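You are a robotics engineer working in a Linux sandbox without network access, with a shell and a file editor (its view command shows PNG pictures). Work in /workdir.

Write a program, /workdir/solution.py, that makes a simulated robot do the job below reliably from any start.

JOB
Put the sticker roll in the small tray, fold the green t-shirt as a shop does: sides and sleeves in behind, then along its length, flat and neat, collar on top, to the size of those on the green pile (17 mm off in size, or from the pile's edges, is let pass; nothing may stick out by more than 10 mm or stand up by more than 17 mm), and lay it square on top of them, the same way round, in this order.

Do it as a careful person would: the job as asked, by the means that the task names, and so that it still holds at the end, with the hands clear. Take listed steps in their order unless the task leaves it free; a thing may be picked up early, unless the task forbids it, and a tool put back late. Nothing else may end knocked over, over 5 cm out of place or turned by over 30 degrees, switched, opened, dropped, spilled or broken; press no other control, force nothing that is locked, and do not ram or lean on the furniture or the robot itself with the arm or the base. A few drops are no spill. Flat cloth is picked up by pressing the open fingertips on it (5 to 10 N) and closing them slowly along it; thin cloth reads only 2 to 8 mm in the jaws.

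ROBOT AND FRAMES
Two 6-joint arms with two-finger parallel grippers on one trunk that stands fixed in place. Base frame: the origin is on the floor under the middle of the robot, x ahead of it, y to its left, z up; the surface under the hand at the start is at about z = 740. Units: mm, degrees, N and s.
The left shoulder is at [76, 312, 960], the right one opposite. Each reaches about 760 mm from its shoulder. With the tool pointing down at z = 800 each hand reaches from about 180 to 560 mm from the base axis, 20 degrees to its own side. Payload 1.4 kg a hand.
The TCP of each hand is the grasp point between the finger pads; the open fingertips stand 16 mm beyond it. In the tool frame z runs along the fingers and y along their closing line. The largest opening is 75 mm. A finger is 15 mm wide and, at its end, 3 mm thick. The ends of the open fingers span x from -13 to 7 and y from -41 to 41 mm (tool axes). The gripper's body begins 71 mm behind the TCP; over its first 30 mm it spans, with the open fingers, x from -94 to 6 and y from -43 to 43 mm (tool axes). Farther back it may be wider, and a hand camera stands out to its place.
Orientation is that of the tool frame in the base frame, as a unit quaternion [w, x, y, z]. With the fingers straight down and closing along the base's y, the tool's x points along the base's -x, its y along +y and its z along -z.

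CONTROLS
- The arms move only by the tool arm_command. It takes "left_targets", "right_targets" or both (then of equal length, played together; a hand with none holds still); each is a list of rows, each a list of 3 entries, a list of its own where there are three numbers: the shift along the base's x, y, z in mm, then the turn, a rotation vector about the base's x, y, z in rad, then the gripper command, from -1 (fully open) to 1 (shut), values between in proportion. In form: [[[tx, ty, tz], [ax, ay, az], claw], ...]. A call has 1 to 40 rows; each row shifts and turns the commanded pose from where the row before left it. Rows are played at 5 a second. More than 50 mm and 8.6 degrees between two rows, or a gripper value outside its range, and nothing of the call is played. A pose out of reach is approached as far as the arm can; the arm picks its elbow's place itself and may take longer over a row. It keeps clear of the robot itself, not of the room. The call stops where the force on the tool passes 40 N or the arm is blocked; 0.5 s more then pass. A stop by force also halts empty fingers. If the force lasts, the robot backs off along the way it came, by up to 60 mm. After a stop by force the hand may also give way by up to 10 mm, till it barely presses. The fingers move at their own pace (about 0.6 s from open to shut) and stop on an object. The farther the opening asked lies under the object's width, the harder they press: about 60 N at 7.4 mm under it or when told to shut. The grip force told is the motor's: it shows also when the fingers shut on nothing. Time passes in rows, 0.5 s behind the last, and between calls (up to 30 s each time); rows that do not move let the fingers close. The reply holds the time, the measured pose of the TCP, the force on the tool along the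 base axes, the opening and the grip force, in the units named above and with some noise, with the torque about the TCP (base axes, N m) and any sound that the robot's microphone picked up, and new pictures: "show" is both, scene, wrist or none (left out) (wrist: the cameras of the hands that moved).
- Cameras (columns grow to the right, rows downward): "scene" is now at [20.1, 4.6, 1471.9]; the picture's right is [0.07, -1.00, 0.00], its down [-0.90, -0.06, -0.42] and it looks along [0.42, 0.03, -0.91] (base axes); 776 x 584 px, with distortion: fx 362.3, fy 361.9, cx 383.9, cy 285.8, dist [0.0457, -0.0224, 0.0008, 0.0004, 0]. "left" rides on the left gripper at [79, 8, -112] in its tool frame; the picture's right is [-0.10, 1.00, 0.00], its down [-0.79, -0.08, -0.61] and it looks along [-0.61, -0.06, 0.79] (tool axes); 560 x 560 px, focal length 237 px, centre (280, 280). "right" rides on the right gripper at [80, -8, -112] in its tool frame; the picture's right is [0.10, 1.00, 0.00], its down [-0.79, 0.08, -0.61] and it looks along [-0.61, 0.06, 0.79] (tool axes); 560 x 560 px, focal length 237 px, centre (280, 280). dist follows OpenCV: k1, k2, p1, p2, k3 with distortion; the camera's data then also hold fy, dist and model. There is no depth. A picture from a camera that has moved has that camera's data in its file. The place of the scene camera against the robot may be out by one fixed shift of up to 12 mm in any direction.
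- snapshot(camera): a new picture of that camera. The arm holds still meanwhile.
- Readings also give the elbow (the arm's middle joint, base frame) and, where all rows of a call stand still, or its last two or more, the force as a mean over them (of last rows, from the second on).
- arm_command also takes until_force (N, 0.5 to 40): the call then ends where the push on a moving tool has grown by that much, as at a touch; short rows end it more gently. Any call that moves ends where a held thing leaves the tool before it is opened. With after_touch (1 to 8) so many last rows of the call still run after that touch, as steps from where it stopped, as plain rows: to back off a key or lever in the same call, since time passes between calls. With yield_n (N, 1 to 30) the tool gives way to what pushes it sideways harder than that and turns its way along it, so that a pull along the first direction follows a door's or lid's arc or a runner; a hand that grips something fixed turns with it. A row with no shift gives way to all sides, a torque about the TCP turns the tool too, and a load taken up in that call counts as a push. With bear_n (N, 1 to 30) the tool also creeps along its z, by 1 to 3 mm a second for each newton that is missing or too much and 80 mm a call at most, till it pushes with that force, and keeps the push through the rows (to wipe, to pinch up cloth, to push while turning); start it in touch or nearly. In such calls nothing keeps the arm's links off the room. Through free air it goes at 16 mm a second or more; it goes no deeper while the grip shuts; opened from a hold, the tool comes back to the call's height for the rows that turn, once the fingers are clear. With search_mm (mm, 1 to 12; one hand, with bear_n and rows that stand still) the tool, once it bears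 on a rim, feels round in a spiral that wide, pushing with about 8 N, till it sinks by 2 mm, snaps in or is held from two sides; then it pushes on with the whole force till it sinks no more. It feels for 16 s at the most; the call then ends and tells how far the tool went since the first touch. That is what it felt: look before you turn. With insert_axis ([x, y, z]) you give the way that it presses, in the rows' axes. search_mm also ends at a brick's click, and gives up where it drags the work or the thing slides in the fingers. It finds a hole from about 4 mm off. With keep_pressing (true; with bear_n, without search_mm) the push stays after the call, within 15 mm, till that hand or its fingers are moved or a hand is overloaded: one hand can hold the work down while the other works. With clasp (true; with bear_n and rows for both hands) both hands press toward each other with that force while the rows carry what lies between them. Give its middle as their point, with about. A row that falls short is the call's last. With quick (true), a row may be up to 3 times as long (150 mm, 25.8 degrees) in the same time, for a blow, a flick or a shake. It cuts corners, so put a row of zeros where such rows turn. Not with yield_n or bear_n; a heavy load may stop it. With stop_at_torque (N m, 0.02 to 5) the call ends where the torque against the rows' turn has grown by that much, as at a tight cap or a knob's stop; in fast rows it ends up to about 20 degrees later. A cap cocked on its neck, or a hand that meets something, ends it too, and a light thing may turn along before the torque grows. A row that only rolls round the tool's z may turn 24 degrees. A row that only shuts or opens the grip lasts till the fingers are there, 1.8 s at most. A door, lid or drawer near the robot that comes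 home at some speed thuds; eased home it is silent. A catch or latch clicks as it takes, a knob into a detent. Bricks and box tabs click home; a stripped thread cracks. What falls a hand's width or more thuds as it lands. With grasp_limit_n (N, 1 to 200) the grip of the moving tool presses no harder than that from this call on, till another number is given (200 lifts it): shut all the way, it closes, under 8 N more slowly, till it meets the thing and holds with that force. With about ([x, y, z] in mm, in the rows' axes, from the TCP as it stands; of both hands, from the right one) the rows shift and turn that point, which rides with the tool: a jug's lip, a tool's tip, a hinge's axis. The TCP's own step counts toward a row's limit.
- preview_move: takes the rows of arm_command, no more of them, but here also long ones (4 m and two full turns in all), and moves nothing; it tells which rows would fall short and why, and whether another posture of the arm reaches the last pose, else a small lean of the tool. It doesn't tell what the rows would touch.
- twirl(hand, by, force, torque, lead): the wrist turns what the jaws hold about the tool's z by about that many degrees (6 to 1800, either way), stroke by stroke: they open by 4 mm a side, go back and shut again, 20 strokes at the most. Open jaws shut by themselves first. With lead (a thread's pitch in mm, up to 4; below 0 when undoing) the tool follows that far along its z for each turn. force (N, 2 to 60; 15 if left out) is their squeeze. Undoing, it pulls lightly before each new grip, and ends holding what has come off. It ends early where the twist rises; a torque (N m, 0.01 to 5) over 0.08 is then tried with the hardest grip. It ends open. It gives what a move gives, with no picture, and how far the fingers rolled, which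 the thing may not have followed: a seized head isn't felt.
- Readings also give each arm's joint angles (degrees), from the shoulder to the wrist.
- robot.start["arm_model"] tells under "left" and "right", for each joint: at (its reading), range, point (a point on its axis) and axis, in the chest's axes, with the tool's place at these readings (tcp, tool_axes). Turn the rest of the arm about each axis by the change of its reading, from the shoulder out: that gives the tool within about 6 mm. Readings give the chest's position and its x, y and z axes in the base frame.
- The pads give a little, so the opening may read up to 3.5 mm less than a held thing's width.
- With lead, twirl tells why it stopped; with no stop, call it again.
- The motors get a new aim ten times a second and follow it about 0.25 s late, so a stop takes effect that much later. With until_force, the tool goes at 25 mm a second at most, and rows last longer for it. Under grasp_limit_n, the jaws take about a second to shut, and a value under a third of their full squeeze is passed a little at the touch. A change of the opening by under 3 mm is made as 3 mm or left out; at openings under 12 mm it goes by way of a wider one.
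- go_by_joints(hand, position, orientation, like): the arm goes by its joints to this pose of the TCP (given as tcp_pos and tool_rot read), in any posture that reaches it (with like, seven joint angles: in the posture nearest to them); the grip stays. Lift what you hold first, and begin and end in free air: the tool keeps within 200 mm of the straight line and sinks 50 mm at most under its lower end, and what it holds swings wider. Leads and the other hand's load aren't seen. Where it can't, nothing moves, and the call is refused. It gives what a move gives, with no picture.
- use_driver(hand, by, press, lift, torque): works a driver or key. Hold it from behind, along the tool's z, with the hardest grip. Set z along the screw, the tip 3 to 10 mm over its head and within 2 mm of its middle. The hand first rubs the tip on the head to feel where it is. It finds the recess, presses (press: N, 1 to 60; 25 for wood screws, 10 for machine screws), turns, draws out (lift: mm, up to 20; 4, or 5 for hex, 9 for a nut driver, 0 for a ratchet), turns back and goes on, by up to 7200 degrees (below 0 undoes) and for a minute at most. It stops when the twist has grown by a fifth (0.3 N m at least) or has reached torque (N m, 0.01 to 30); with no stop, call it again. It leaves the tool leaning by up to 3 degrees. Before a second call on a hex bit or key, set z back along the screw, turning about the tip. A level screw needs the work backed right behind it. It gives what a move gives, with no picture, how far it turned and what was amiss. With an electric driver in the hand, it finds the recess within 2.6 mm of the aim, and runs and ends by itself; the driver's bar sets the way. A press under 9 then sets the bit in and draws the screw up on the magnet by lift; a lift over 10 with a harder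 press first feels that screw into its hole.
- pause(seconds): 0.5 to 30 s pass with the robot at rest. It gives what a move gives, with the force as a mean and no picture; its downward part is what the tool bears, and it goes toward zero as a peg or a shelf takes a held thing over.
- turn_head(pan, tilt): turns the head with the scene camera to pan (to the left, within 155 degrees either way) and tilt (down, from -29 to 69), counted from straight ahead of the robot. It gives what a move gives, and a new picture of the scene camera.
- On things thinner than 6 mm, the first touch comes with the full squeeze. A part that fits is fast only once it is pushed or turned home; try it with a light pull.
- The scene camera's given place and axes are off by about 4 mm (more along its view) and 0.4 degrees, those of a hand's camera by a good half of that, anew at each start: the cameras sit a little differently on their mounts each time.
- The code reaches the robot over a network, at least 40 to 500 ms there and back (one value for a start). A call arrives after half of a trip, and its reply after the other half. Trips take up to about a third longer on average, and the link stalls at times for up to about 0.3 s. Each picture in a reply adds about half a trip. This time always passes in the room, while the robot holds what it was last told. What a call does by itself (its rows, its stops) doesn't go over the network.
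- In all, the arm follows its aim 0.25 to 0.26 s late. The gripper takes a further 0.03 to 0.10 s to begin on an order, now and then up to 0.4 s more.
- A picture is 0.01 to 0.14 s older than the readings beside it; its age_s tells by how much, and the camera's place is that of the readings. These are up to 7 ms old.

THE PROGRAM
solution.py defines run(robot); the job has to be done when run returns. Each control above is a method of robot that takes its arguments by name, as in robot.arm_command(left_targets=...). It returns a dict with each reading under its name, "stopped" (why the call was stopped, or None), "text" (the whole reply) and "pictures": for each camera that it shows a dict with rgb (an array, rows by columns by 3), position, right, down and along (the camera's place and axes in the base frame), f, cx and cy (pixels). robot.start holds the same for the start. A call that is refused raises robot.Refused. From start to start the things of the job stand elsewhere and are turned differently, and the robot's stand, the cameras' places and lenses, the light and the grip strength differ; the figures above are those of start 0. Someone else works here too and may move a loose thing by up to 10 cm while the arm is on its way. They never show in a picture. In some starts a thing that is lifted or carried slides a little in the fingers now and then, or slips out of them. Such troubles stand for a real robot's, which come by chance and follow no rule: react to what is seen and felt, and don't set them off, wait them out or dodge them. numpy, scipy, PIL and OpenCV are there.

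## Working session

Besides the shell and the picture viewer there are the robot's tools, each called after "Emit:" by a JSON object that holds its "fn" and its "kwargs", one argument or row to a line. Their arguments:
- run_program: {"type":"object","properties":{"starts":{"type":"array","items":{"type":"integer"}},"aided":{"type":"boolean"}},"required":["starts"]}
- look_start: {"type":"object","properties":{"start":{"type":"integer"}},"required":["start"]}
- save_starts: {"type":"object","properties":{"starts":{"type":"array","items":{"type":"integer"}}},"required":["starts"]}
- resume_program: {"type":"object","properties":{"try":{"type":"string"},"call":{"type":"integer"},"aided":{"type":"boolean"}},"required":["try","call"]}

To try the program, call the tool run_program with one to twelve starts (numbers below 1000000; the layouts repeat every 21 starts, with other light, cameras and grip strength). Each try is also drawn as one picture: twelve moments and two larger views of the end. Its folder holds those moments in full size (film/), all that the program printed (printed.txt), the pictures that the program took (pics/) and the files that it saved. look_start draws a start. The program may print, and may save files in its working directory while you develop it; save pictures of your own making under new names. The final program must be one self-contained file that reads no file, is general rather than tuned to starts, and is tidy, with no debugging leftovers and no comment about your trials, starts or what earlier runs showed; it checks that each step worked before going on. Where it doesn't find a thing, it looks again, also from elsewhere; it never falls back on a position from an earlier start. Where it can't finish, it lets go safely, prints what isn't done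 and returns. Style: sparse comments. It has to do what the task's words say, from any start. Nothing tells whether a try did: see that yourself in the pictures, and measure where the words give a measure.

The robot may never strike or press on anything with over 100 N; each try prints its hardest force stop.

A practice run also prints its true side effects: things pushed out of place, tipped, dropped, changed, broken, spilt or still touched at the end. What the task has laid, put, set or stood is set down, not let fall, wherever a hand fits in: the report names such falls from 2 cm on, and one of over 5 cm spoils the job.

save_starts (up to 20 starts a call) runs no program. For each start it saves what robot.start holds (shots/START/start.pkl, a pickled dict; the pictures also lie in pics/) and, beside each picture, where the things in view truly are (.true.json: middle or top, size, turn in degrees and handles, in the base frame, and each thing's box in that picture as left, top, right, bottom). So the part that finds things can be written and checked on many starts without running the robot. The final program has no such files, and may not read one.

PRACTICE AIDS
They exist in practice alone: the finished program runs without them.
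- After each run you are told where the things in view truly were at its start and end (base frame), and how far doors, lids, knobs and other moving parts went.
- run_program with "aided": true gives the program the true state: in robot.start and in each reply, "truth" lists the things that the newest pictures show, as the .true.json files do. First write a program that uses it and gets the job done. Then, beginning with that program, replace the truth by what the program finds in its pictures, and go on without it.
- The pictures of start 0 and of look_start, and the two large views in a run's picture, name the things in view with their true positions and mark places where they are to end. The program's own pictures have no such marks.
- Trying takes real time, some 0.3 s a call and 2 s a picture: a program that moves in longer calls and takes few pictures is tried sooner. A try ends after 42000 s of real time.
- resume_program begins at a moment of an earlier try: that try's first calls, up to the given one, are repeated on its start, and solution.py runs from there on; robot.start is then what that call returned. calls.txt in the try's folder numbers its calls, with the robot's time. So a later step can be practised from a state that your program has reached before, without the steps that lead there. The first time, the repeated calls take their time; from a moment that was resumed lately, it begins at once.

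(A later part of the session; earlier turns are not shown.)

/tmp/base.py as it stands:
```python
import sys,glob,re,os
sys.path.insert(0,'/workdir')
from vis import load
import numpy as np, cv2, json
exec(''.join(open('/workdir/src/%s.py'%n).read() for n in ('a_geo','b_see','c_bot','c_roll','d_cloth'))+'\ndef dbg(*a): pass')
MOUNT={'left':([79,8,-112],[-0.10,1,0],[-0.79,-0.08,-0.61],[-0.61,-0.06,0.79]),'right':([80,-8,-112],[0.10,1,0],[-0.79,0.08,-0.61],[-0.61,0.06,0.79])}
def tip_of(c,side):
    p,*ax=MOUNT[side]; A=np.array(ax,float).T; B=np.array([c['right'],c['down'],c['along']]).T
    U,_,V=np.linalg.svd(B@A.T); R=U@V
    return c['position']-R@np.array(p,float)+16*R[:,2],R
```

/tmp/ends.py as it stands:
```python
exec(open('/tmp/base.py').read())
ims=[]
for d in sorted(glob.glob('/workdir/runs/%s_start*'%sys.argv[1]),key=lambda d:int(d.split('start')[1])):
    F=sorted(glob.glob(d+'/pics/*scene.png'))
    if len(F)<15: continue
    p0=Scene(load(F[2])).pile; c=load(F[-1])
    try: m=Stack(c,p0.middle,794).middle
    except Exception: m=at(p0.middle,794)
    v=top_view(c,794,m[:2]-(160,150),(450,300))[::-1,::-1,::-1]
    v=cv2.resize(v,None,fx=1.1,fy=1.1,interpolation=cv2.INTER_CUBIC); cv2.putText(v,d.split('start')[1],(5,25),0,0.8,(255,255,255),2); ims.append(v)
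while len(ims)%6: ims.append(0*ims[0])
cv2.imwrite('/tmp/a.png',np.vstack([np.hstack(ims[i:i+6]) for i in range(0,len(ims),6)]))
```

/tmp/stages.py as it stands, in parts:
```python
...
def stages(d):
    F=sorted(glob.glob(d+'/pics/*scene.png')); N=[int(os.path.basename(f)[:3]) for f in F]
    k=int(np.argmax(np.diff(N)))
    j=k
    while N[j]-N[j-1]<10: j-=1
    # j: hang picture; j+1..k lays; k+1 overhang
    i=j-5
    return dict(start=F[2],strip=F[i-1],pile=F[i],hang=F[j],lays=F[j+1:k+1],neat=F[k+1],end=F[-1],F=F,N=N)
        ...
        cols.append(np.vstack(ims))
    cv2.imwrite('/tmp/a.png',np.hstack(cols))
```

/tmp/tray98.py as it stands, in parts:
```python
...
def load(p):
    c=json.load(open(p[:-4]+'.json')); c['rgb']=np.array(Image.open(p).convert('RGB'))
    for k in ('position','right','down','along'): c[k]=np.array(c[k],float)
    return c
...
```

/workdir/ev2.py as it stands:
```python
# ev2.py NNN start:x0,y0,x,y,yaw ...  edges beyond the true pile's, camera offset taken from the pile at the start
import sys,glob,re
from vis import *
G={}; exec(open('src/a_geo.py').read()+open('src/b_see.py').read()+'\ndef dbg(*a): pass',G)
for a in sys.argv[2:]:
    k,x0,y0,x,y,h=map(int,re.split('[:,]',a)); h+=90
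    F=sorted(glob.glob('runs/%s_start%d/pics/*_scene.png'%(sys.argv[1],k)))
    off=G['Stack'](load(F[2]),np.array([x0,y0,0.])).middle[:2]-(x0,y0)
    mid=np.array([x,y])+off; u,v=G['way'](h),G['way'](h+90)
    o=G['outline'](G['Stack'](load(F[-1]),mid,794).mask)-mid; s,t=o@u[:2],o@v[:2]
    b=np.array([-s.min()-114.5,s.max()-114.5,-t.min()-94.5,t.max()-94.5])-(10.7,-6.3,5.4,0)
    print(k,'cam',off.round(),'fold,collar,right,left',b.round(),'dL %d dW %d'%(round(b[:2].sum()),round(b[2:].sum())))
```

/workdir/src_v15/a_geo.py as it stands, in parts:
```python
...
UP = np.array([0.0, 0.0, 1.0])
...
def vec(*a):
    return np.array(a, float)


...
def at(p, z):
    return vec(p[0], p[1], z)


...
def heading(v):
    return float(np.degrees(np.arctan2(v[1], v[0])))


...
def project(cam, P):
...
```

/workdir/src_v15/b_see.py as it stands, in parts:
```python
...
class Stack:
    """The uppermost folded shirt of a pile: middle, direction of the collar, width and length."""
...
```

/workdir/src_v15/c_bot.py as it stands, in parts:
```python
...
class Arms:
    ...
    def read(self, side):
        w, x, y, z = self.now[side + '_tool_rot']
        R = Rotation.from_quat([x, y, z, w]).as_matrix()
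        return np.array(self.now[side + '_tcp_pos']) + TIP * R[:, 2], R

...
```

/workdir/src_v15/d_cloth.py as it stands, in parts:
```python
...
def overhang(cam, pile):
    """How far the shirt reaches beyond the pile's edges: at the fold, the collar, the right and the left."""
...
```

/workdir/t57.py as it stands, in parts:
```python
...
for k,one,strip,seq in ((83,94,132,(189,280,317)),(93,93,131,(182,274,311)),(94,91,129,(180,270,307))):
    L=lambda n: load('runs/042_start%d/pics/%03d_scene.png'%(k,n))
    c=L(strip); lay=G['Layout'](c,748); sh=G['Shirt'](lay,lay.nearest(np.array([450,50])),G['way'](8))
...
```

```bash
cd /workdir && sed -n 195,640p solution.py
```

```text
    z = np.maximum(d @ np.float32(cam['along']), 1.0)
    x, y = d @ np.float32(cam['right']) / z, d @ np.float32(cam['down']) / z
    if cam.get('dist') is not None:
        k1, k2, p1, p2, k3 = map(float, cam['dist'])
        r = np.minimum(x * x + y * y, 2.5)
        s = 1 + r * (k1 + r * (k2 + r * k3))
        x, y = x * s + 2 * p1 * x * y + p2 * (r + 2 * x * x), y * s + p1 * (r + 2 * y * y) + 2 * p2 * x * y
    return np.stack([cam['f'] * x + cam['cx'], cam.get('fy', cam['f']) * y + cam['cy']], -1).astype(np.float32)


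def rays(cam, uv):
    uv = np.asarray(uv, float).reshape(-1, 1, 2)
    K = np.array([[cam['f'], 0, cam['cx']], [0, cam.get('fy', cam['f']), cam['cy']], [0, 0, 1]], float)
    dist = np.zeros(5) if cam.get('dist') is None else np.asarray(cam['dist'], float)
    xy = cv2.undistortPoints(uv, K, dist).reshape(-1, 2)
    return xy[:, :1] * cam['right'] + xy[:, 1:] * cam['down'] + cam['along']


def onto(origin, directions, z):
    return origin + directions * ((z - origin[2]) / np.minimum(directions[:, 2], -1e-3))[:, None]


# ---------------------------------------------------------------- seeing

GRID = vec(120, -760)
GRID_SHAPE = (760, 1420)


def top_view(cam, z, corner=GRID, shape=GRID_SHAPE):
    """The picture as it falls on the level plane at z, 1 mm a pixel; rows are x, columns y."""
    P = np.empty((*shape, 3), np.float32)
    P[..., 0] = corner[0] + np.arange(shape[0])[:, None]
    P[..., 1] = corner[1] + np.arange(shape[1])
    P[..., 2] = z
    uv = project(cam, P)
    return cv2.remap(np.ascontiguousarray(cam['rgb']), uv[..., 0], uv[..., 1], cv2.INTER_CUBIC)


def disc(r):
    return cv2.getStructuringElement(cv2.MORPH_ELLIPSE, (2 * r + 1, 2 * r + 1))


def grow(mask, r):
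    op = cv2.dilate if r > 0 else cv2.erode
    return op(mask.astype(np.uint8), disc(abs(r))).astype(bool)


def opened(mask, r):
    return grow(grow(mask, -r), r)


def filled(mask):
    out = np.zeros(mask.shape, np.uint8)
    cv2.drawContours(out, cv2.findContours(mask.astype(np.uint8), cv2.RETR_EXTERNAL, cv2.CHAIN_APPROX_NONE)[0], -1, 1, -1)
    return out.astype(bool)


def hull(mask):
    corners = cv2.convexHull(cv2.findNonZero(mask.astype(np.uint8)))
    return cv2.fillConvexPoly(np.zeros(mask.shape, np.uint8), corners, 1).astype(bool)


def blobs(mask, least):
    n, labels, stats, _ = cv2.connectedComponentsWithStats(mask.astype(np.uint8), connectivity=4)
    order = sorted(range(1, n), key=lambda i: -stats[i, cv2.CC_STAT_AREA])
    return [labels == i for i in order if stats[i, cv2.CC_STAT_AREA] >= least]


def largest(mask, least, name):
    found = blobs(mask, least)
    if not found:
        raise Failed(f'{name} does not show')
    return filled(found[0])


def points(mask):
    return np.argwhere(mask) + GRID


def outline(mask):
    return points(mask & ~grow(mask, -1))


def colour_cast(cam):
    """The scene camera's tint, told by the robot's grey deck."""
    deck = np.median(top_view(cam, DECK_TOP, vec(DECK_FRONT - 70, -160), (55, 320)).mean(0), 0) / DECK_TINT
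    return np.clip((deck + 1) / (deck[1] + 1), 0.8, 1.25)


def without_cast(cam, cast):
    """Takes the tint out of the picture; what is overexposed stays white."""
    rgb = cam['rgb'] / 255
    return dict(cam, rgb=np.uint8(np.clip(255 * (rgb + (rgb - rgb ** 9) * (1 / cast - 1)) + 0.5, 0, 255)))


class Colours:
    def __init__(self, rgb, blur=0.7):
        r, g, b = cv2.split(cv2.GaussianBlur(rgb.astype(np.float32), (0, 0), blur))
        self.light = (r + g + b) / 3
        self.hue = (g - r) / (g + r + 20)
        self.green = (self.hue > 0.09) & (g > 1.04 * b)
        self.wood = (self.hue < -0.075) & (r > 1.25 * b) & (g < 0.84 * r)
        self.gold = (g - b) * ((g > 0.76 * r) & (r > 0.85 * g))
        self.blue = (b > 1.17 * r + 5) & (b > g)

    def cloth(self):
        """Green cloth, its edge taken half way between its colour and the table's."""
        core = opened(self.green, 2)
        if core.sum() < 200:
            return core
        around = grow(core, 12) & self.wood
        outside = np.median(self.hue[around]) if around.any() else -0.15
        return grow(core, 3) & (self.hue > (np.median(self.hue[core]) + outside) / 2) & (core | grow(self.wood, 6))


class Layout:
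    """The green things on the table, from a picture of the scene camera."""

    def __init__(self, cam, z=CLOTH):
        self.cam = cam
        self.z = z
        self.rgb = top_view(cam, z)
        self.colours = Colours(self.rgb, 1.0)
        cloth, light = self.colours.cloth(), self.colours.light
        ink = (light > 1.25 * light[cloth].sum() / (cloth.sum() + 1)) & ~cloth & ~grow(self.colours.wood, 2)
        green = filled(cloth | (grow(opened(ink, 2), 3) & grow(grow(cloth, 22), -22)))
        near_wood = grow(opened(self.colours.wood, 3), 8)
        self.parts = []
        for core in blobs(opened(green, 8), 12000):
            part = green & grow(core, 14)
            if (near_wood & part & ~grow(part, -1)).sum() > 250:
                self.parts.append(part)

    def nearest(self, p):
        if not self.parts:
            raise Failed('no green cloth is in view')
        return min(self.parts, key=lambda m: np.linalg.norm(points(m)[::20].mean(0) - p[:2]))

    def table(self):
        """Distance field of the table's top."""
        top = grow(grow(self.colours.wood | self.colours.green, 5), -5)
        return distance_field(largest(opened(top, 10), 100000, 'the table'))

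    def emblem(self, part):
        """Middle of the yellow spot on the chest, if it shows."""
        gold = self.colours.gold * grow(grow(part, 22), -32) * ~grow(self.colours.hue < -0.125, 4)
        smooth = cv2.GaussianBlur(gold, (0, 0), 7)
        if smooth.max() < 24:
            return None
        return points(grow(smooth > 0.9 * smooth.max(), 18) & (gold > 0.6 * smooth.max())).mean(0)


def vacated(cam, mask, z):
    """Whether bare table shows where this cloth was lying."""
    colours = Colours(top_view(cam, z))
    # In warm light the grey arms look brown too, but far less red than the table.
    table = colours.wood & (colours.hue < 0.62 * np.percentile(colours.hue[colours.wood], 25))
    bare = table & (colours.light > 0.55 * np.median(colours.light[table]))
    return (opened(bare, 2) & grow(mask, -8)).sum() > 1200


def distance_field(mask):
    m = mask.astype(np.uint8)
    d = cv2.distanceTransform(1 - m, cv2.DIST_L2, 5) - cv2.distanceTransform(m, cv2.DIST_L2, 5)
    return cv2.GaussianBlur(d - 0.5 * np.sign(d), (0, 0), 1.5)


def sample(field, P):
    return ndi.map_coordinates(field, (P[:, :2] - GRID).T, output=float, order=1, mode='nearest')


def cloth_edge(cam):
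    """Pixels where green cloth borders on the table."""
    c = Colours(cam['rgb'])
    cloth = c.cloth()
    edge = cloth & ~grow(cloth, -1) & grow(opened(c.wood, 2), 4)
    edge[:3], edge[-3:], edge[:, :3], edge[:, -3:] = False, False, False, False
    v, u = np.nonzero(edge)
    gv, gu = np.gradient(cv2.GaussianBlur(cloth.astype(np.float32), (0, 0), 1.5))
    n = np.stack([gu[v, u], gv[v, u]], 1)
    return np.stack([u, v], 1) - 0.5 * n / (np.linalg.norm(n, axis=1, keepdims=True) + 1e-9)


def moved(cam, pivot, x):
    R = spin(x[3:])
    axes = {k: R @ cam[k] for k in ('right', 'down', 'along')}
    return dict(cam, position=pivot + x[:3] + R @ (cam['position'] - pivot), **axes)


def fit_outline(cam, pivot, guess, field, z, thick):
    """The hand's error that lays its camera's cloth edges on the known outline, as equations M @ error = y."""
    uv = cloth_edge(cam)
    if len(uv) <= 100:
        return None
    view = rays(cam, uv[::max(1, len(uv) // 900)])
    scale = np.repeat([10.0, np.radians(3)], 3)

    def ground(x):
        eye = moved(cam, pivot, x)['position']
        P = onto(eye, view @ spin(x[3:]).T, z)
        return P, P - eye

    x = np.array(guess, float)
    for gate in (28, 12, 5):
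        P, sight = ground(x)
        far = np.linalg.norm(sight, axis=1)
        use = (np.abs(sample(field, P)) < gate * np.maximum(1, far / 300)) & (far < 480)
        if thick:
            # Seen across the cloth, a thick edge hides the table behind it.
            use &= sample(field, P + 4 * sight / -sight[:, 2:]) - sample(field, P) < 1.5
        if use.sum() < 80:
            return None
        weight = 1 / np.maximum(1, (far[use] / 220) ** 2)
        fit = least_squares(lambda y: np.r_[sample(field, ground((y - 10) * scale)[0][use]) * weight,
                                            0.5 * gate * (y - 10 - guess / scale)],
                            x / scale + 10, diff_step=1e-3, loss='cauchy', f_scale=gate / 4, max_nfev=20)
        x = (fit.x - 10) * scale
    misfit = np.median(np.abs(fit.fun[:-6]))
    if misfit > 1.5 or np.abs((x - guess) / scale).max() > 3.2:
        return None
    M = np.linalg.qr(fit.jac[:-6] / scale, mode='r') / (20 if thick else 5)
    return M, M @ x


class Print:
    """The print on a shirt, as the scene camera sees it on the plane at z."""

    def __init__(self, cam, part, z):
        red = top_view(cam, z)[..., 0].astype(np.float32)
        inner = grow(part, -12)
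        ink = inner & (red > np.median(red[inner]) + 50)
        if ink.sum() < 300:
            raise Failed('the print on a shirt does not show')
        near = grow(ink, 14) & inner
        cells = np.argwhere(near)
        (i0, j0), (i1, j1) = cells.min(0), cells.max(0) + 1
        self.patch = np.where(near, red, np.median(red[inner]))[i0:i1, j0:j1].astype(np.float32)
        self.corner = GRID + (i0, j0)
        self.middle = at(points(ink).mean(0), z)

    def offset(self, cam, reach):
        """How far from its known place the print appears in this picture, if it shows."""
        shape = np.add(self.patch.shape, 2 * reach)
        red = top_view(cam, self.middle[2], self.corner - reach, shape)[..., 0].astype(np.float32)
        score = cv2.matchTemplate(red, self.patch, cv2.TM_CCOEFF_NORMED)
        best = np.unravel_index(score.argmax(), score.shape)
        if score.max() < 0.7:
            return None
        return at(np.subtract(ndi.center_of_mass(np.maximum(score - score.max() + 0.05, 0)), reach), 0)

    def fit(self, cam, pivot, guess, sigma):
        """The line of sight to the print, as equations M @ error = y."""
        cam = moved(cam, pivot, guess)
        offset = self.offset(cam, 35)
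        if offset is None:
            return None
        sight = unit(self.middle - cam['position'])
        across = (np.eye(3) - np.outer(sight, sight)) / sigma
        M = across @ np.c_[np.eye(3), np.cross(np.eye(3), self.middle - pivot).T]
        return M, M @ guess - across @ offset


def fit_line(s, t):
    """t = a + b s, without heed to strays."""
    if len(s) < 20:
        raise Failed('an edge of the cloth does not show')
    keep = np.ones(len(s), bool)
    for _ in range(4):
        b, a = np.polyfit(s[keep], t[keep], 1)
        err = np.abs(t - a - b * s)
        keep = err < max(1.5, 2.5 * np.median(err))
    return a, b


class Shirt:
    """Frame on the lying shirt: s runs from the hem to the collar, t across, to the left of that."""

    def __init__(self, layout, part, along=None):
        self.mask, self.table = part, layout.table()
        self.field, self.z = distance_field(part), layout.z
        self.print = Print(layout.cam, part, layout.z)
        edge = outline(part)
        self.spot = layout.emblem(part)
        if self.spot is None:
            raise Failed("the shirt's print does not show")
        middle = points(part)[::10].mean(0)
        angle = heading(self.spot - middle) if along is None else heading(along)
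        # The hem and the sides of the lower body give the direction.
        lower = edge[(edge - middle) @ way(angle)[:2] < 20]
        tries = angle + np.arange(-25, 25, 0.5)
        angle = max(tries, key=lambda a: sum((np.bincount(((lower @ way(a + k)[:2] + 2000) / 3).astype(int)) ** 2).sum()
                                             for k in (0, 90)))
        for _ in range(2):
            self.u = way(angle)
            self.v = way(angle + 90)
            s, t = (edge - middle) @ self.u[:2], (edge - middle) @ self.v[:2]
            start, self.length = np.percentile(s, 2), s.max()
            body = (s > start + 15) & (s < start + 0.5 * (self.length - start))
            mid = (t[body].min() + t[body].max()) / 2
            lines = [fit_line(s[body & half], t[body & half]) for half in (t < mid, t > mid)]
            angle += np.degrees(np.mean([b for _, b in lines]))
        hem = np.median(s[(s < start + 15) & (np.abs(t - mid) < 70)])
        centre = np.mean([a + b * hem for a, b in lines])
        self.origin = at(middle, 0) + self.u * hem + self.v * centre
        self.length -= hem
        self.s, self.t = s - hem, t - centre
        self.half = (lines[1][0] - lines[0][0] + (lines[1][1] - lines[0][1]) * (hem + 100)) / 2

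    def point(self, s, t, z=CLOTH):
        return at(self.origin + self.u * s + self.v * t, z)

    def local(self, p):
        d = at(p, 0) - self.origin
        return d @ self.u, d @ self.v

    def edge_at(self, s, sign, reach=12):
        """t of the right (sign -1) or left (+1) edge at s."""
        t = self.t[np.abs(self.s - s) < reach] * sign
        return sign * np.median(t[t > t.max() - 12])

    def top_at(self, t):
        return self.s[np.abs(self.t - t) < 3].max()


class Stack:
    """The uppermost folded shirt of a pile: middle, direction of the collar, width and length."""

    def __init__(self, cam, near, z=PILE_TOP - 4):
        layout = Layout(cam, z)
        part = layout.nearest(near)
        self.whole = part
        light = layout.colours.light
        bright = part & (light > 0.76 * np.median(light[part & layout.colours.green]))
        self.mask = largest(opened(bright, 5), 5000, 'the top of the pile')
        self.print = Print(cam, self.mask, z)
        self.spot = layout.emblem(self.mask)
        if self.spot is None:
            raise Failed('the print on the pile does not show')
        white = points(grow(self.mask, -8) & (layout.colours.hue < 0.06))
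        white = white[np.abs(np.linalg.norm(white - self.spot, axis=1) - 67) < 43]
        if len(white) < 300:
            raise Failed('the lettering on the pile does not show')
        edge = outline(self.mask)
        angle = heading(self.spot - white.mean(0))
        angle = max(angle + np.arange(-25, 25, 0.5), key=lambda a: sum(
            (np.bincount(((edge @ way(a + k)[:2] + 2000) / 5).astype(int)) ** 2).sum() for k in (0, 90)))
        middle = edge.mean(0)
        for _ in range(2):
            self.u, self.v = way(angle), way(angle + 90)
            s, t = (edge - middle) @ self.u[:2], (edge - middle) @ self.v[:2]
            body = (s > s.min() + 25) & (s < s.max() - 50)
            sides = [fit_line(s[body & half], t[body & half]) for half in (t < 0, t > 0)]
            foot = (s < s.min() + 25) & (np.abs(t) < 65)
            fold = fit_line(t[foot], s[foot])
            angle += np.degrees(sides[0][1] + sides[1][1] - fold[1]) / 3
        self.width = sides[1][0] - sides[0][0]
        self.length = s.max() - fold[0]
        if abs(self.width - PILE_WIDTH) > 50 or abs(self.length - PILE_LENGTH) > 50:
            raise Failed('the outline of the pile does not show')
        self.middle = at(middle, z) + self.u * ((s.max() + fold[0]) / 2 + 4) + self.v * ((sides[0][0] + sides[1][0]) / 2 + 2)

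    def local(self, p):
        d = p[..., :2] - self.middle[:2]
        return d @ self.u[:2], d @ self.v[:2]


def skyline(s, t):
    """The farthest s for each millimetre of t from -150 to 150."""
    line = np.full(301, -200.0)
    np.maximum.at(line, np.clip(np.round(t).astype(int), -150, 150) + 150, s)
    return line


def collar_on(cam, pile, shirt):
    """How far from the pile's middle the collar of the shirt on it ends."""
    chest = Layout(cam, pile.middle[2] + 24)
    spot = chest.emblem(chest.nearest(pile.middle))
    if spot is None:
        raise Failed("the shirt's print does not show on the pile")
    spot = pile.local(spot)
    end = spot[0] + shirt.length - shirt.local(shirt.spot)[0]
    layout = Layout(cam, pile.middle[2] + 8)
    seen = skyline(*pile.local(points(layout.nearest(pile.middle))))
    sights = np.insert(points(pile.whole), 2, pile.middle[2], 1) - cam['position']
    under = skyline(*pile.local(onto(cam['position'], sights, layout.z)))
    d = points(shirt.mask) - shirt.origin[:2]
    own = skyline(d @ shirt.u[:2] - shirt.length, d @ shirt.v[:2])[80:221]

    def misfit(place):
        s, t = place
        span = slice(80 + t, 221 + t)
        apart = np.abs(np.maximum(own + s - np.arange(-70, 71) * t / 200, under[span]) - seen[span])
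        return np.minimum(apart, 10).mean() + ((s - end) / 25) ** 2 + ((t - 1.4 * spot[1]) / 30) ** 2

    s, t = min(((end + s, t) for s in range(-20, 21, 2) for t in range(-70, 71, 2)), key=misfit)
    return (end - 8 + s) / 2


def hem_on(cam, pile):
    """How far to the left of the pile's middle the lower layer reaches, if it shows beyond the pile; else 0."""
    def reach(mask):
        s, t = pile.local(points(opened(mask, 3)))
        return t.max(where=s > 0, initial=0)

    seen = reach(Layout(cam, pile.middle[2]).nearest(pile.middle))
    return seen if seen > reach(pile.whole) + 5 else 0


def sides_on(cam, pile):
    """Right and left edge of the laid shirt near the collar, in the pile's frame."""
    s, t = np.mgrid[20:100, -150:151]
    uv = project(cam, at(pile.middle, PILE_TOP + 15) + s[..., None] * pile.u + t[..., None] * pile.v)
    colours = Colours(cv2.remap(np.ascontiguousarray(cam['rgb']), uv[..., 0], uv[..., 1], cv2.INTER_CUBIC), 1.0)
    cloth = colours.cloth()[25:60]
    if cloth.mean() < 0.3:
        raise Failed('the shirt does not show on the pile')
    # The camera sees the left edge from its side, where it lies in shade.
    lit = cloth & (colours.light[25:60] > 0.8 * np.median(colours.light[colours.green]))
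    right, left = np.percentile(-49 - np.argmin(cloth[:, 100::-1], 1), 10), np.percentile(55 + np.argmin(lit[:, 200:], 1), 60)
    return right, max(left, hem_on(cam, pile))


# ---------------------------------------------------------------- moving

GAZES = (0, 60), (0, 60), (-15, 62), (15, 62), (0, 50), (0, 68)


def claw(mm):
    return float(np.clip(1 - mm / 37.5, -1, 1))


def trailing(side, lag, before, after, gain=1.0):
    """How far friction keeps the joints, and so the fingertips, behind their command after a move."""
    J = joint_motions(side, *after)
    motion = np.linalg.lstsq(J, np.r_[after[0] - before[0], turn_between(after[1], before[1])], rcond=None)[0]
    lag = np.clip(lag + gain * motion, -FRICTION, FRICTION)
    return lag, J @ lag


def homeward(side, tip):
    """The orientation with the fingers down and the camera toward the shoulder."""
    return tool(heading(SHOULDER[side] - tip))


class Arms:
    """Moves the fingertips in the scene camera's frame, allowing for each arm's last measured error."""
```

```bash
cd /workdir && cat > /tmp/v166.py <<'E'
__name__='x'
exec(open('/tmp/stages.py').read())
rows=[]
for k,ns in ((166,(134,191,283,320,321,333)),(169,(159,210,216,307,308,320))):
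    d='/workdir/runs/057_start%d'%k; S=stages(d)
    pile=Stack(load(S['pile']),vec(410,-270,0))
    def view(f,o,u,z,s0,s1):
        s,t=np.mgrid[s1:s0:-1,150:-150:-1]; cam=load(f)
        uv=project(cam,at(o,z)+s[...,None]*u+t[...,None]*np.cross(UP,u))
        return np.ascontiguousarray(cv2.remap(np.ascontiguousarray(cam['rgb']),uv[...,0],uv[...,1],cv2.INTER_CUBIC)[...,::-1])
    ims=[]
    for i,n in enumerate(ns):
        v=view(d+'/pics/%03d_scene.png'%n,pile.middle,pile.u,794 if i else 778,-150,150); cv2.rectangle(v,(55,35),(245,265),(0,0,255),1)
        cv2.putText(v,'%d %d'%(k,n),(5,20),0,0.6,(255,255,255),2); ims.append(v)
    rows.append(np.hstack(ims)); print(pile.middle,heading(pile.u))
cv2.imwrite('/tmp/a.png',np.vstack(rows))
E
python3 /tmp/v166.py
```

```text
[ 449.54096956 -235.34459701  778.        ] 10.800322376782976
[ 419.52406998 -270.7291831   778.        ] 8.195298352534463
```

View /tmp/a.png

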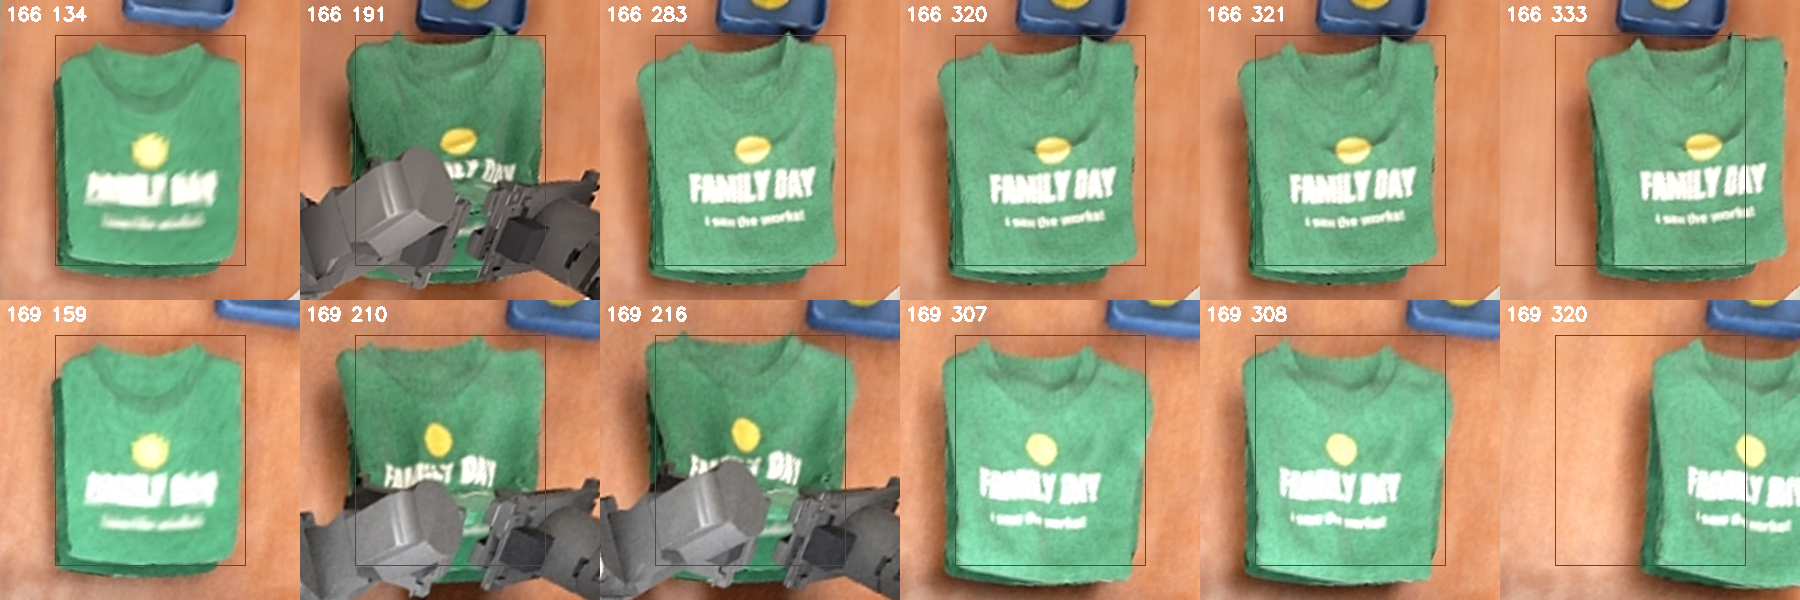

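```bash
cd /workdir && cat > /tmp/tuck.py <<'E'
__name__='x'
exec(open('/tmp/stages.py').read())
ims=[]
for r in ('051','052','053','054','055','056','057'):
  for d in sorted(glob.glob('/workdir/runs/%s_start*'%r)):
    try:
        S=stages(d); i=S['F'].index(S['neat'])
        if i+1>=len(S['N']) or S['N'][i+1]-S['N'][i]<25: continue
        pile=Stack(load(S['pile']),vec(410,-270,0))
        def view(f,o,u,z,s0,s1):
            s,t=np.mgrid[s1:s0:-1,150:-150:-1]; cam=load(f)
            uv=project(cam,at(o,z)+s[...,None]*u+t[...,None]*np.cross(UP,u))
            v=np.ascontiguousarray(cv2.remap(np.ascontiguousarray(cam['rgb']),uv[...,0],uv[...,1],cv2.INTER_CUBIC)[...,::-1])
            cv2.rectangle(v,(55,35),(245,265),(0,0,255),1);cv2.putText(v,d[-12:],(5,20),0,0.6,(255,255,255),2); return v
        b=[overhang(load(f),pile) for f in S['F'][i:i+2]]
        print(d[-13:],[x.round().astype(int).tolist() for x in b],[round(x[2:].sum()) for x in b])
        ims.append(np.vstack([view(f,pile.middle,pile.u,794,-150,150) for f in S['F'][i:i+2]]))
    except Exception as e: print(d,repr(e))
cv2.imwrite('/tmp/a.png',np.hstack(ims[-7:]))
E
python3 /tmp/tuck.py 2>/dev/null
```

```text
/workdir/runs/051_start109 IndexError('list index out of range')
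/workdir/runs/052_start109 ValueError('attempt to get argmax of an empty sequence')
/056_start152 [[-2, -3, 19, 17], [-2, -4, 15, 16]] [36, 31]
/057_start166 [[-1, 3, -14, 18], [-1, 2, -14, 17]] [4, 3]
```

View /tmp/a.png

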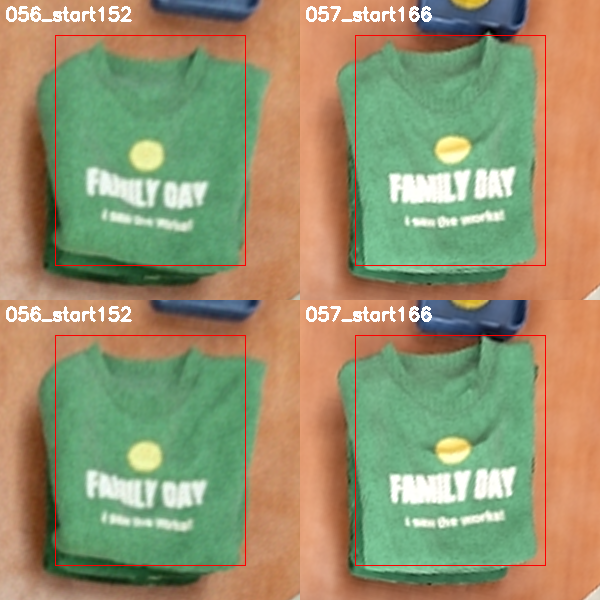

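Emit:
{"fn": "run_program", "kwargs": {
  "starts": [175,176,177,178,179,180,181,182,183,184,185,186]
}}

```text
start 175: the program ran to its end; ended at 347 s after 248 calls; force stops 0; side effects: none; picture: runs/058_start175/film.png
truly, at the start (base frame, mm): sticker roll middle [441.0, 458.0, 754.0], turned 69.0 degrees; prize dish top [636.0, -193.0, 744.0], turned -175.0 degrees; green t-shirt middle [416.0, 119.0, 742.0], its own corners (two of the hem, then the upper outer ends) [[547.0, 372.0, 742.0], [217.0, 324.0, 742.0], [183.0, -31.0, 743.0], [682.0, 42.0, 743.0]], the middle of its top edge [445.0, -82.0, 742.0], 100% lying open; folded green t-shirt middle [423.0, -240.0, 771.0], turned -70.0 degrees; folded green t-shirt middle [421.0, -232.0, 750.0], turned -72.0 degrees; small tray middle [636.0, -193.0, 751.0], turned -175.0 degrees
truly, at the end (base frame, mm): sticker roll middle [636.0, -193.0, 758.0], turned -16.0 degrees; prize dish top [636.0, -193.0, 744.0], turned -175.0 degrees; green t-shirt middle [403.0, -238.0, 793.0], its own corners (two of the hem, then the upper outer ends) [[484.0, -182.0, 788.0], [507.0, -252.0, 794.0], [419.0, -158.0, 796.0], [468.0, -262.0, 796.0]], the middle of its top edge [508.0, -206.0, 783.0], 26% lying open; folded green t-shirt middle [417.0, -239.0, 771.0], turned -71.0 degrees; folded green t-shirt middle [418.0, -232.0, 750.0], turned -75.0 degrees
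Done.

start 176: the program ran to its end; ended at 364 s after 270 calls; force stops 0; side effects: none; picture: runs/058_start176/film.png
truly, at the start (base frame, mm): sticker roll middle [394.0, 364.0, 754.0], turned -121.0 degrees; prize dish top [657.0, -303.0, 744.0], turned -180.0 degrees; green t-shirt middle [455.0, 59.0, 742.0], its own corners (two of the hem, then the upper outer ends) [[603.0, 303.0, 742.0], [271.0, 277.0, 742.0], [212.0, -75.0, 743.0], [715.0, -36.0, 743.0]], the middle of its top edge [470.0, -143.0, 742.0], 100% lying open; folded green t-shirt middle [450.0, -291.0, 771.0], turned -91.0 degrees; folded green t-shirt middle [448.0, -290.0, 750.0], turned -94.0 degrees; small tray middle [657.0, -303.0, 751.0], turned -180.0 degrees
truly, at the end (base frame, mm): sticker roll middle [666.0, -304.0, 758.0], turned 150.0 degrees; prize dish top [657.0, -303.0, 744.0], turned -180.0 degrees; green t-shirt middle [431.0, -295.0, 792.0], its own corners (two of the hem, then the upper outer ends) [[538.0, -285.0, 787.0], [512.0, -314.0, 791.0], [486.0, -235.0, 795.0], [460.0, -358.0, 795.0]], the middle of its top edge [541.0, -295.0, 786.0], 26% lying open; folded green t-shirt middle [444.0, -295.0, 771.0], turned -95.0 degrees; folded green t-shirt middle [444.0, -293.0, 750.0], turned -95.0 degrees
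Done.

start 177: the program ran to its end; ended at 342 s after 264 calls; force stops 0; side effects: none; picture: runs/058_start177/film.png
truly, at the start (base frame, mm): sticker roll middle [525.0, 240.0, 754.0], turned -62.0 degrees; prize dish top [646.0, -423.0, 744.0], turned -176.0 degrees; green t-shirt middle [422.0, -74.0, 742.0], its own corners (two of the hem, then the upper outer ends) [[554.0, 179.0, 742.0], [224.0, 132.0, 742.0], [188.0, -223.0, 743.0], [688.0, -152.0, 743.0]], the middle of its top edge [450.0, -275.0, 742.0], 100% lying open; folded green t-shirt middle [437.0, -443.0, 771.0], turned -81.0 degrees; folded green t-shirt middle [437.0, -437.0, 750.0], turned -84.0 degrees; small tray middle [646.0, -423.0, 751.0], turned -176.0 degrees
truly, at the end (base frame, mm): sticker roll middle [650.0, -423.0, 758.0], turned -141.0 degrees; prize dish top [646.0, -423.0, 744.0], turned -176.0 degrees; green t-shirt middle [414.0, -443.0, 792.0], its own corners (two of the hem, then the upper outer ends) [[494.0, -378.0, 786.0], [492.0, -460.0, 792.0], [456.0, -371.0, 793.0], [471.0, -485.0, 797.0]], the middle of its top edge [529.0, -420.0, 783.0], 28% lying open; folded green t-shirt middle [431.0, -441.0, 771.0], turned -80.0 degrees; folded green t-shirt middle [432.0, -435.0, 750.0], turned -81.0 degrees
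Done.

start 178: the program ran to its end; ended at 415 s after 305 calls; force stops 0; side effects: none; picture: runs/058_start178/film.png
truly, at the start (base frame, mm): sticker roll middle [374.0, 333.0, 754.0], turned -78.0 degrees; green t-shirt middle [417.0, 49.0, 742.0], its own corners (two of the hem, then the upper outer ends) [[546.0, 304.0, 742.0], [217.0, 252.0, 742.0], [186.0, -104.0, 743.0], [685.0, -25.0, 743.0]], the middle of its top edge [449.0, -151.0, 742.0], 100% lying open; folded green t-shirt middle [428.0, -297.0, 771.0], turned -84.0 degrees; folded green t-shirt middle [426.0, -295.0, 750.0], turned -87.0 degrees; small tray middle [632.0, -282.0, 751.0], turned -170.0 degrees; footstool leg middle [552.0, 698.0, 619.0], turned -175.0 degrees
truly, at the end (base frame, mm): sticker roll middle [639.0, -281.0, 758.0], turned -151.0 degrees; prize dish top [633.0, -282.0, 744.0], turned -170.0 degrees; green t-shirt middle [406.0, -287.0, 792.0], its own corners (two of the hem, then the upper outer ends) [[488.0, -228.0, 786.0], [488.0, -334.0, 787.0], [482.0, -260.0, 785.0], [480.0, -311.0, 794.0]], the middle of its top edge [519.0, -269.0, 783.0], 30% lying open; folded green t-shirt middle [423.0, -283.0, 771.0], turned -85.0 degrees; folded green t-shirt middle [424.0, -283.0, 750.0], turned -86.0 degrees
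Not done in full: the shirt lies on the pile, but seems 21 mm off its size or edges.

start 179: the program ran to its end; ended at 381 s after 270 calls; force stops 0; side effects: none; picture: runs/058_start179/film.png
truly, at the start (base frame, mm): sticker roll middle [457.0, 261.0, 754.0], turned -150.0 degrees; green t-shirt middle [438.0, -67.0, 742.0], its own corners (two of the hem, then the upper outer ends) [[587.0, 177.0, 742.0], [255.0, 152.0, 742.0], [195.0, -200.0, 743.0], [698.0, -162.0, 743.0]], the middle of its top edge [453.0, -269.0, 742.0], 100% lying open; folded green t-shirt middle [423.0, -410.0, 771.0], turned -95.0 degrees; folded green t-shirt middle [421.0, -412.0, 750.0], turned -98.0 degrees; small tray middle [637.0, -403.0, 751.0], turned 180.0 degrees; footstool leg middle [625.0, 568.0, 619.0], turned -180.0 degrees
truly, at the end (base frame, mm): sticker roll middle [638.0, -401.0, 758.0], turned 136.0 degrees; prize dish top [637.0, -403.0, 744.0], turned 180.0 degrees; green t-shirt middle [397.0, -405.0, 791.0], its own corners (two of the hem, then the upper outer ends) [[481.0, -387.0, 790.0], [463.0, -448.0, 789.0], [476.0, -381.0, 792.0], [462.0, -444.0, 797.0]], the middle of its top edge [514.0, -415.0, 783.0], 30% lying open; folded green t-shirt middle [417.0, -406.0, 771.0], turned -99.0 degrees; folded green t-shirt middle [418.0, -410.0, 750.0], turned -99.0 degrees
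Done.

start 180: the program ran to its end; ended at 376 s after 264 calls; force stops 0; side effects: none; picture: runs/058_start180/film.png
truly, at the start (base frame, mm): sticker roll middle [368.0, 304.0, 754.0], turned 178.0 degrees; prize dish top [658.0, -322.0, 744.0], turned -177.0 degrees; green t-shirt middle [437.0, 30.0, 742.0], its own corners (two of the hem, then the upper outer ends) [[572.0, 281.0, 742.0], [242.0, 238.0, 742.0], [202.0, -117.0, 743.0], [702.0, -52.0, 743.0]], the middle of its top edge [463.0, -171.0, 742.0], 100% lying open; folded green t-shirt middle [448.0, -333.0, 771.0], turned -85.0 degrees; folded green t-shirt middle [446.0, -329.0, 750.0], turned -87.0 degrees
truly, at the end (base frame, mm): sticker roll middle [667.0, -321.0, 758.0], turned 97.0 degrees; prize dish top [658.0, -322.0, 744.0], turned -177.0 degrees; green t-shirt middle [431.0, -329.0, 792.0], its own corners (two of the hem, then the upper outer ends) [[519.0, -270.0, 786.0], [512.0, -366.0, 791.0], [483.0, -266.0, 795.0], [482.0, -376.0, 795.0]], the middle of its top edge [544.0, -323.0, 783.0], 27% lying open; folded green t-shirt middle [441.0, -330.0, 771.0], turned -86.0 degrees; folded green t-shirt middle [442.0, -328.0, 750.0], turned -87.0 degrees
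Done.

start 181: the program ran to its end; ended at 406 s after 305 calls; force stops 0; side effects: none; picture: runs/058_start181/film.png
truly, at the start (base frame, mm): sticker roll middle [349.0, 299.0, 754.0], turned -109.0 degrees; prize dish top [639.0, -322.0, 744.0], turned -177.0 degrees; green t-shirt middle [421.0, 31.0, 742.0], its own corners (two of the hem, then the upper outer ends) [[559.0, 281.0, 742.0], [228.0, 241.0, 742.0], [184.0, -113.0, 743.0], [686.0, -53.0, 743.0]], the middle of its top edge [446.0, -171.0, 742.0], 100% lying open; folded green t-shirt middle [437.0, -323.0, 771.0], turned -86.0 degrees; folded green t-shirt middle [435.0, -319.0, 750.0], turned -89.0 degrees; small tray middle [639.0, -322.0, 751.0], turned -177.0 degrees
truly, at the end (base frame, mm): sticker roll middle [646.0, -326.0, 758.0], turned -173.0 degrees; prize dish top [639.0, -322.0, 744.0], turned -177.0 degrees; green t-shirt middle [421.0, -320.0, 793.0], its own corners (two of the hem, then the upper outer ends) [[505.0, -277.0, 789.0], [503.0, -348.0, 792.0], [487.0, -283.0, 793.0], [502.0, -329.0, 792.0]], the middle of its top edge [521.0, -291.0, 784.0], 28% lying open; folded green t-shirt middle [435.0, -317.0, 771.0], turned -82.0 degrees; folded green t-shirt middle [439.0, -313.0, 750.0], turned -83.0 degrees
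Not done in full: the shirt lies on the pile, but seems 21 mm off its size or edges.

start 182: the program ran to its end; ended at 338 s after 262 calls; force stops 0; side effects: none; picture: runs/058_start182/film.png
truly, at the start (base frame, mm): sticker roll middle [501.0, 201.0, 754.0], turned -74.0 degrees; green t-shirt middle [487.0, -137.0, 742.0], its own corners (two of the hem, then the upper outer ends) [[661.0, 90.0, 742.0], [328.0, 100.0, 742.0], [232.0, -244.0, 743.0], [736.0, -259.0, 743.0]], the middle of its top edge [481.0, -339.0, 742.0], 100% lying open; folded green t-shirt middle [446.0, -491.0, 771.0], turned -96.0 degrees; folded green t-shirt middle [445.0, -489.0, 750.0], turned -99.0 degrees
truly, at the end (base frame, mm): sticker roll middle [651.0, -522.0, 758.0], turned -167.0 degrees; prize dish top [650.0, -519.0, 744.0], turned 174.0 degrees; green t-shirt middle [434.0, -485.0, 793.0], its own corners (two of the hem, then the upper outer ends) [[529.0, -473.0, 788.0], [516.0, -515.0, 787.0], [494.0, -440.0, 792.0], [483.0, -537.0, 800.0]], the middle of its top edge [541.0, -487.0, 783.0], 27% lying open; folded green t-shirt middle [439.0, -485.0, 771.0], turned -97.0 degrees; folded green t-shirt middle [440.0, -485.0, 750.0], turned -98.0 degrees
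Done.

start 183: the program ran to its end; ended at 355 s after 268 calls; force stops 0; side effects: none; picture: runs/058_start183/film.png
truly, at the start (base frame, mm): sticker roll middle [477.0, 339.0, 754.0], turned 177.0 degrees; green t-shirt middle [447.0, 44.0, 742.0], its own corners (two of the hem, then the upper outer ends) [[618.0, 272.0, 742.0], [285.0, 279.0, 742.0], [192.0, -66.0, 743.0], [697.0, -76.0, 743.0]], the middle of its top edge [443.0, -159.0, 742.0], 100% lying open; folded green t-shirt middle [394.0, -313.0, 771.0], turned -96.0 degrees; folded green t-shirt middle [392.0, -311.0, 750.0], turned -98.0 degrees; small tray middle [601.0, -375.0, 751.0], turned 168.0 degrees
truly, at the end (base frame, mm): sticker roll middle [604.0, -377.0, 758.0], turned 82.0 degrees; prize dish top [601.0, -375.0, 744.0], turned 168.0 degrees; green t-shirt middle [383.0, -316.0, 793.0], its own corners (two of the hem, then the upper outer ends) [[471.0, -275.0, 792.0], [474.0, -352.0, 785.0], [435.0, -259.0, 796.0], [441.0, -360.0, 801.0]], the middle of its top edge [496.0, -311.0, 783.0], 28% lying open; folded green t-shirt middle [395.0, -314.0, 771.0], turned -92.0 degrees; folded green t-shirt middle [398.0, -310.0, 750.0], turned -93.0 degrees; small tray middle [601.0, -375.0, 751.0], turned 168.0 degrees
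Done.

start 184: the program ran to its end; ended at 477 s after 277 calls; force stops 0; side effects: none; picture: runs/058_start184/film.png
truly, at the start (base frame, mm): sticker roll middle [454.0, 322.0, 754.0], turned 3.0 degrees; prize dish top [642.0, -268.0, 744.0], turned -175.0 degrees; green t-shirt middle [418.0, 40.0, 742.0], its own corners (two of the hem, then the upper outer ends) [[548.0, 294.0, 742.0], [219.0, 243.0, 742.0], [186.0, -112.0, 743.0], [685.0, -35.0, 743.0]], the middle of its top edge [449.0, -161.0, 742.0], 100% lying open; folded green t-shirt middle [430.0, -314.0, 771.0], turned -75.0 degrees; folded green t-shirt middle [429.0, -305.0, 750.0], turned -78.0 degrees; small tray middle [642.0, -268.0, 751.0], turned -175.0 degrees
truly, at the end (base frame, mm): sticker roll middle [638.0, -267.0, 758.0], turned -76.0 degrees; prize dish top [642.0, -268.0, 744.0], turned -175.0 degrees; green t-shirt middle [406.0, -300.0, 792.0], its own corners (two of the hem, then the upper outer ends) [[452.0, -204.0, 787.0], [485.0, -298.0, 788.0], [454.0, -226.0, 789.0], [467.0, -319.0, 794.0]], the middle of its top edge [522.0, -265.0, 783.0], 29% lying open; folded green t-shirt middle [422.0, -294.0, 771.0], turned -72.0 degrees; folded green t-shirt middle [423.0, -289.0, 750.0], turned -74.0 degrees
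Trying again: the roll slipped out of the fingers.
Done.

start 185: the program ran to its end; ended at 332 s after 261 calls; force stops 0; side effects: none; picture: runs/058_start185/film.png
truly, at the start (base frame, mm): sticker roll middle [498.0, 348.0, 754.0], turned -116.0 degrees; prize dish top [597.0, -317.0, 744.0], turned 174.0 degrees; green t-shirt middle [438.0, 66.0, 742.0], its own corners (two of the hem, then the upper outer ends) [[613.0, 291.0, 742.0], [280.0, 304.0, 742.0], [181.0, -39.0, 743.0], [685.0, -59.0, 743.0]], the middle of its top edge [430.0, -137.0, 742.0], 100% lying open; folded green t-shirt middle [383.0, -299.0, 771.0], turned -109.0 degrees; folded green t-shirt middle [382.0, -298.0, 750.0], turned -112.0 degrees; small tray middle [597.0, -317.0, 751.0], turned 174.0 degrees
truly, at the end (base frame, mm): sticker roll middle [597.0, -316.0, 758.0], turned 161.0 degrees; prize dish top [597.0, -317.0, 744.0], turned 174.0 degrees; green t-shirt middle [369.0, -279.0, 793.0], its own corners (two of the hem, then the upper outer ends) [[469.0, -264.0, 786.0], [425.0, -316.0, 795.0], [454.0, -251.0, 793.0], [409.0, -346.0, 798.0]], the middle of its top edge [486.0, -306.0, 783.0], 28% lying open; folded green t-shirt middle [388.0, -285.0, 771.0], turned -108.0 degrees; folded green t-shirt middle [386.0, -286.0, 750.0], turned -108.0 degrees
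Done.

start 186: the program ran to its end; ended at 345 s after 272 calls; force stops 0; side effects: none; picture: runs/058_start186/film.png
truly, at the start (base frame, mm): sticker roll middle [405.0, 351.0, 754.0], turned -90.0 degrees; prize dish top [640.0, -318.0, 744.0], turned -173.0 degrees; green t-shirt middle [412.0, 42.0, 742.0], its own corners (two of the hem, then the upper outer ends) [[540.0, 297.0, 742.0], [211.0, 245.0, 742.0], [181.0, -111.0, 743.0], [679.0, -32.0, 743.0]], the middle of its top edge [444.0, -158.0, 742.0], 100% lying open; folded green t-shirt middle [433.0, -318.0, 771.0], turned -79.0 degrees; folded green t-shirt middle [433.0, -311.0, 750.0], turned -81.0 degrees
truly, at the end (base frame, mm): sticker roll middle [636.0, -320.0, 758.0], turned -180.0 degrees; prize dish top [640.0, -318.0, 744.0], turned -173.0 degrees; green t-shirt middle [413.0, -323.0, 792.0], its own corners (two of the hem, then the upper outer ends) [[486.0, -253.0, 783.0], [484.0, -336.0, 785.0], [469.0, -268.0, 789.0], [489.0, -334.0, 792.0]], the middle of its top edge [529.0, -292.0, 783.0], 30% lying open; folded green t-shirt middle [429.0, -316.0, 771.0], turned -77.0 degrees; folded green t-shirt middle [430.0, -309.0, 750.0], turned -78.0 degrees
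Done.
```

```bash
cd /workdir; python3 /tmp/ends.py 058; python3 /tmp/wstat.py 058 2>/dev/null; for a in 175:423,-240,417,-239,-71 176:450,-291,444,-295,-95 177:437,-443,431,-441,-80 178:428,-297,423,-283,-85 179:423,-410,417,-406,-99 180:448,-333,441,-330,-86 181:437,-323,435,-317,-82 182:446,-491,439,-485,-97 183:394,-313,395,-314,-92 184:430,-314,422,-294,-72 185:383,-299,388,-285,-108 186:433,-318,429,-316,-77; do python3 ev2.py 058 $a 2>&1 | tail -3; done
```

```text
058_175 one ([259, 258, 257], 90, 9) strip [171, 166, 163, 161, 167] spot 77/86 lay [173, 178] end [157, 159, 173, 183] b [2, -4, -7, 5] dL -2 dW -2
058_176 one ([258, 256, 255], 95, 9) strip [166, 168, 166, 166, 171] spot 84/83 lay [183, 178] end [163, 163, 175, 180] b [3, -1, 2, -6] dL 1 dW -4
058_177 one ([255, 258, 257], 92, 10) strip [178, 173, 171, 168, 173] spot 81/88 lay [180] end [168, 166, 169, 182] b [4, -2, -7, 2] dL 1 dW -4
058_178 one ([256, 253, 254], 93, 7) strip [166, 168, 169, 167, 187] spot 88/88 lay [215, 218] end [164, 178, 200, 191] b [11, -6, 6, 12] dL 4 dW 17
058_179 one ([256, 254, 256], 96, 9) strip [175, 173, 174, 175, 183] spot 89/88 lay [207, 213] end [166, 176, 195, 186] b [11, -6, 3, 6] dL 4 dW 8
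058_180 one ([256, 249, 250], 91, 11) strip [171, 166, 167, 168, 176] spot 81/89 lay [193] end [159, 162, 174, 182] b [-2, 0, -3, 0] dL -2 dW -3
058_181 one ([256, 260, 260], 95, 9) strip [175, 174, 174, 175, 183] spot 92/86 lay [222, 221] end [167, 179, 200, 202] b [6, -11, 4, 17] dL -4 dW 21
058_182 one ([257, 257, 257], 91, 10) strip [172, 167, 167, 170, 184] spot 86/88 lay [176] end [163, 168, 180, 183] b [-7, 2, -3, -1] dL -5 dW -3
058_183 one ([249, 253, 255], 90, 10) strip [169, 173, 171, 170, 177] spot 84/88 lay [192, 196] end [164, 167, 178, 189] b [-6, -5, -1, 2] dL -11 dW 1
058_184 one ([254, 248, 250], 91, 9) strip [173, 170, 169, 169, 171] spot 77/94 lay [184] end [159, 162, 175, 189] b [1, -1, -4, 6] dL 0 dW 2
058_185 one ([250, 248, 252], 93, 10) strip [178, 169, 165, 162, 169] spot 80/85 lay [178, 187] end [159, 161, 173, 182] b [4, -4, -2, -5] dL 0 dW -6
058_186 one ([254, 252, 253], 94, 7) strip [175, 176, 174, 172, 178] spot 85/87 lay [194, 203] end [168, 172, 184, 195] b [7, -3, -1, 8] dL 4 dW 7
175 cam [-2.  3.] fold,collar,right,left [-4.  0. -6.  3.] dL -4 dW -3
176 cam [ 6. -2.] fold,collar,right,left [-5.  1. -4. -2.] dL -4 dW -6
177 cam [ 9. -2.] fold,collar,right,left [-1.  1. -4.  1.] dL 0 dW -3
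178 cam [-9.  1.] fold,collar,right,left [ 4. -2.  9. 12.] dL 2 dW 21
179 cam [-1. 10.] fold,collar,right,left [ 5. -2.  1.  3.] dL 3 dW 4
180 cam [0. 6.] fold,collar,right,left [-7.  4. -0. -2.] dL -3 dW -3
181 cam [ 3. -9.] fold,collar,right,left [ 2. -3. 10. 15.] dL -1 dW 25
182 cam [ 3. -3.] fold,collar,right,left [-3. 11. -4. -0.] dL 8 dW -4
183 cam [-1. -2.] fold,collar,right,left [-8.  1. -3.  6.] dL -7 dW 3
184 cam [-6. 11.] fold,collar,right,left [-2.  1.  1. -0.] dL -1 dW 1
185 cam [ 7. 13.] fold,collar,right,left [ 1. -2. -6. -0.] dL -1 dW -6
186 cam [ 1. 12.] fold,collar,right,left [3. 6. 1. 9.] dL 9 dW 10
```

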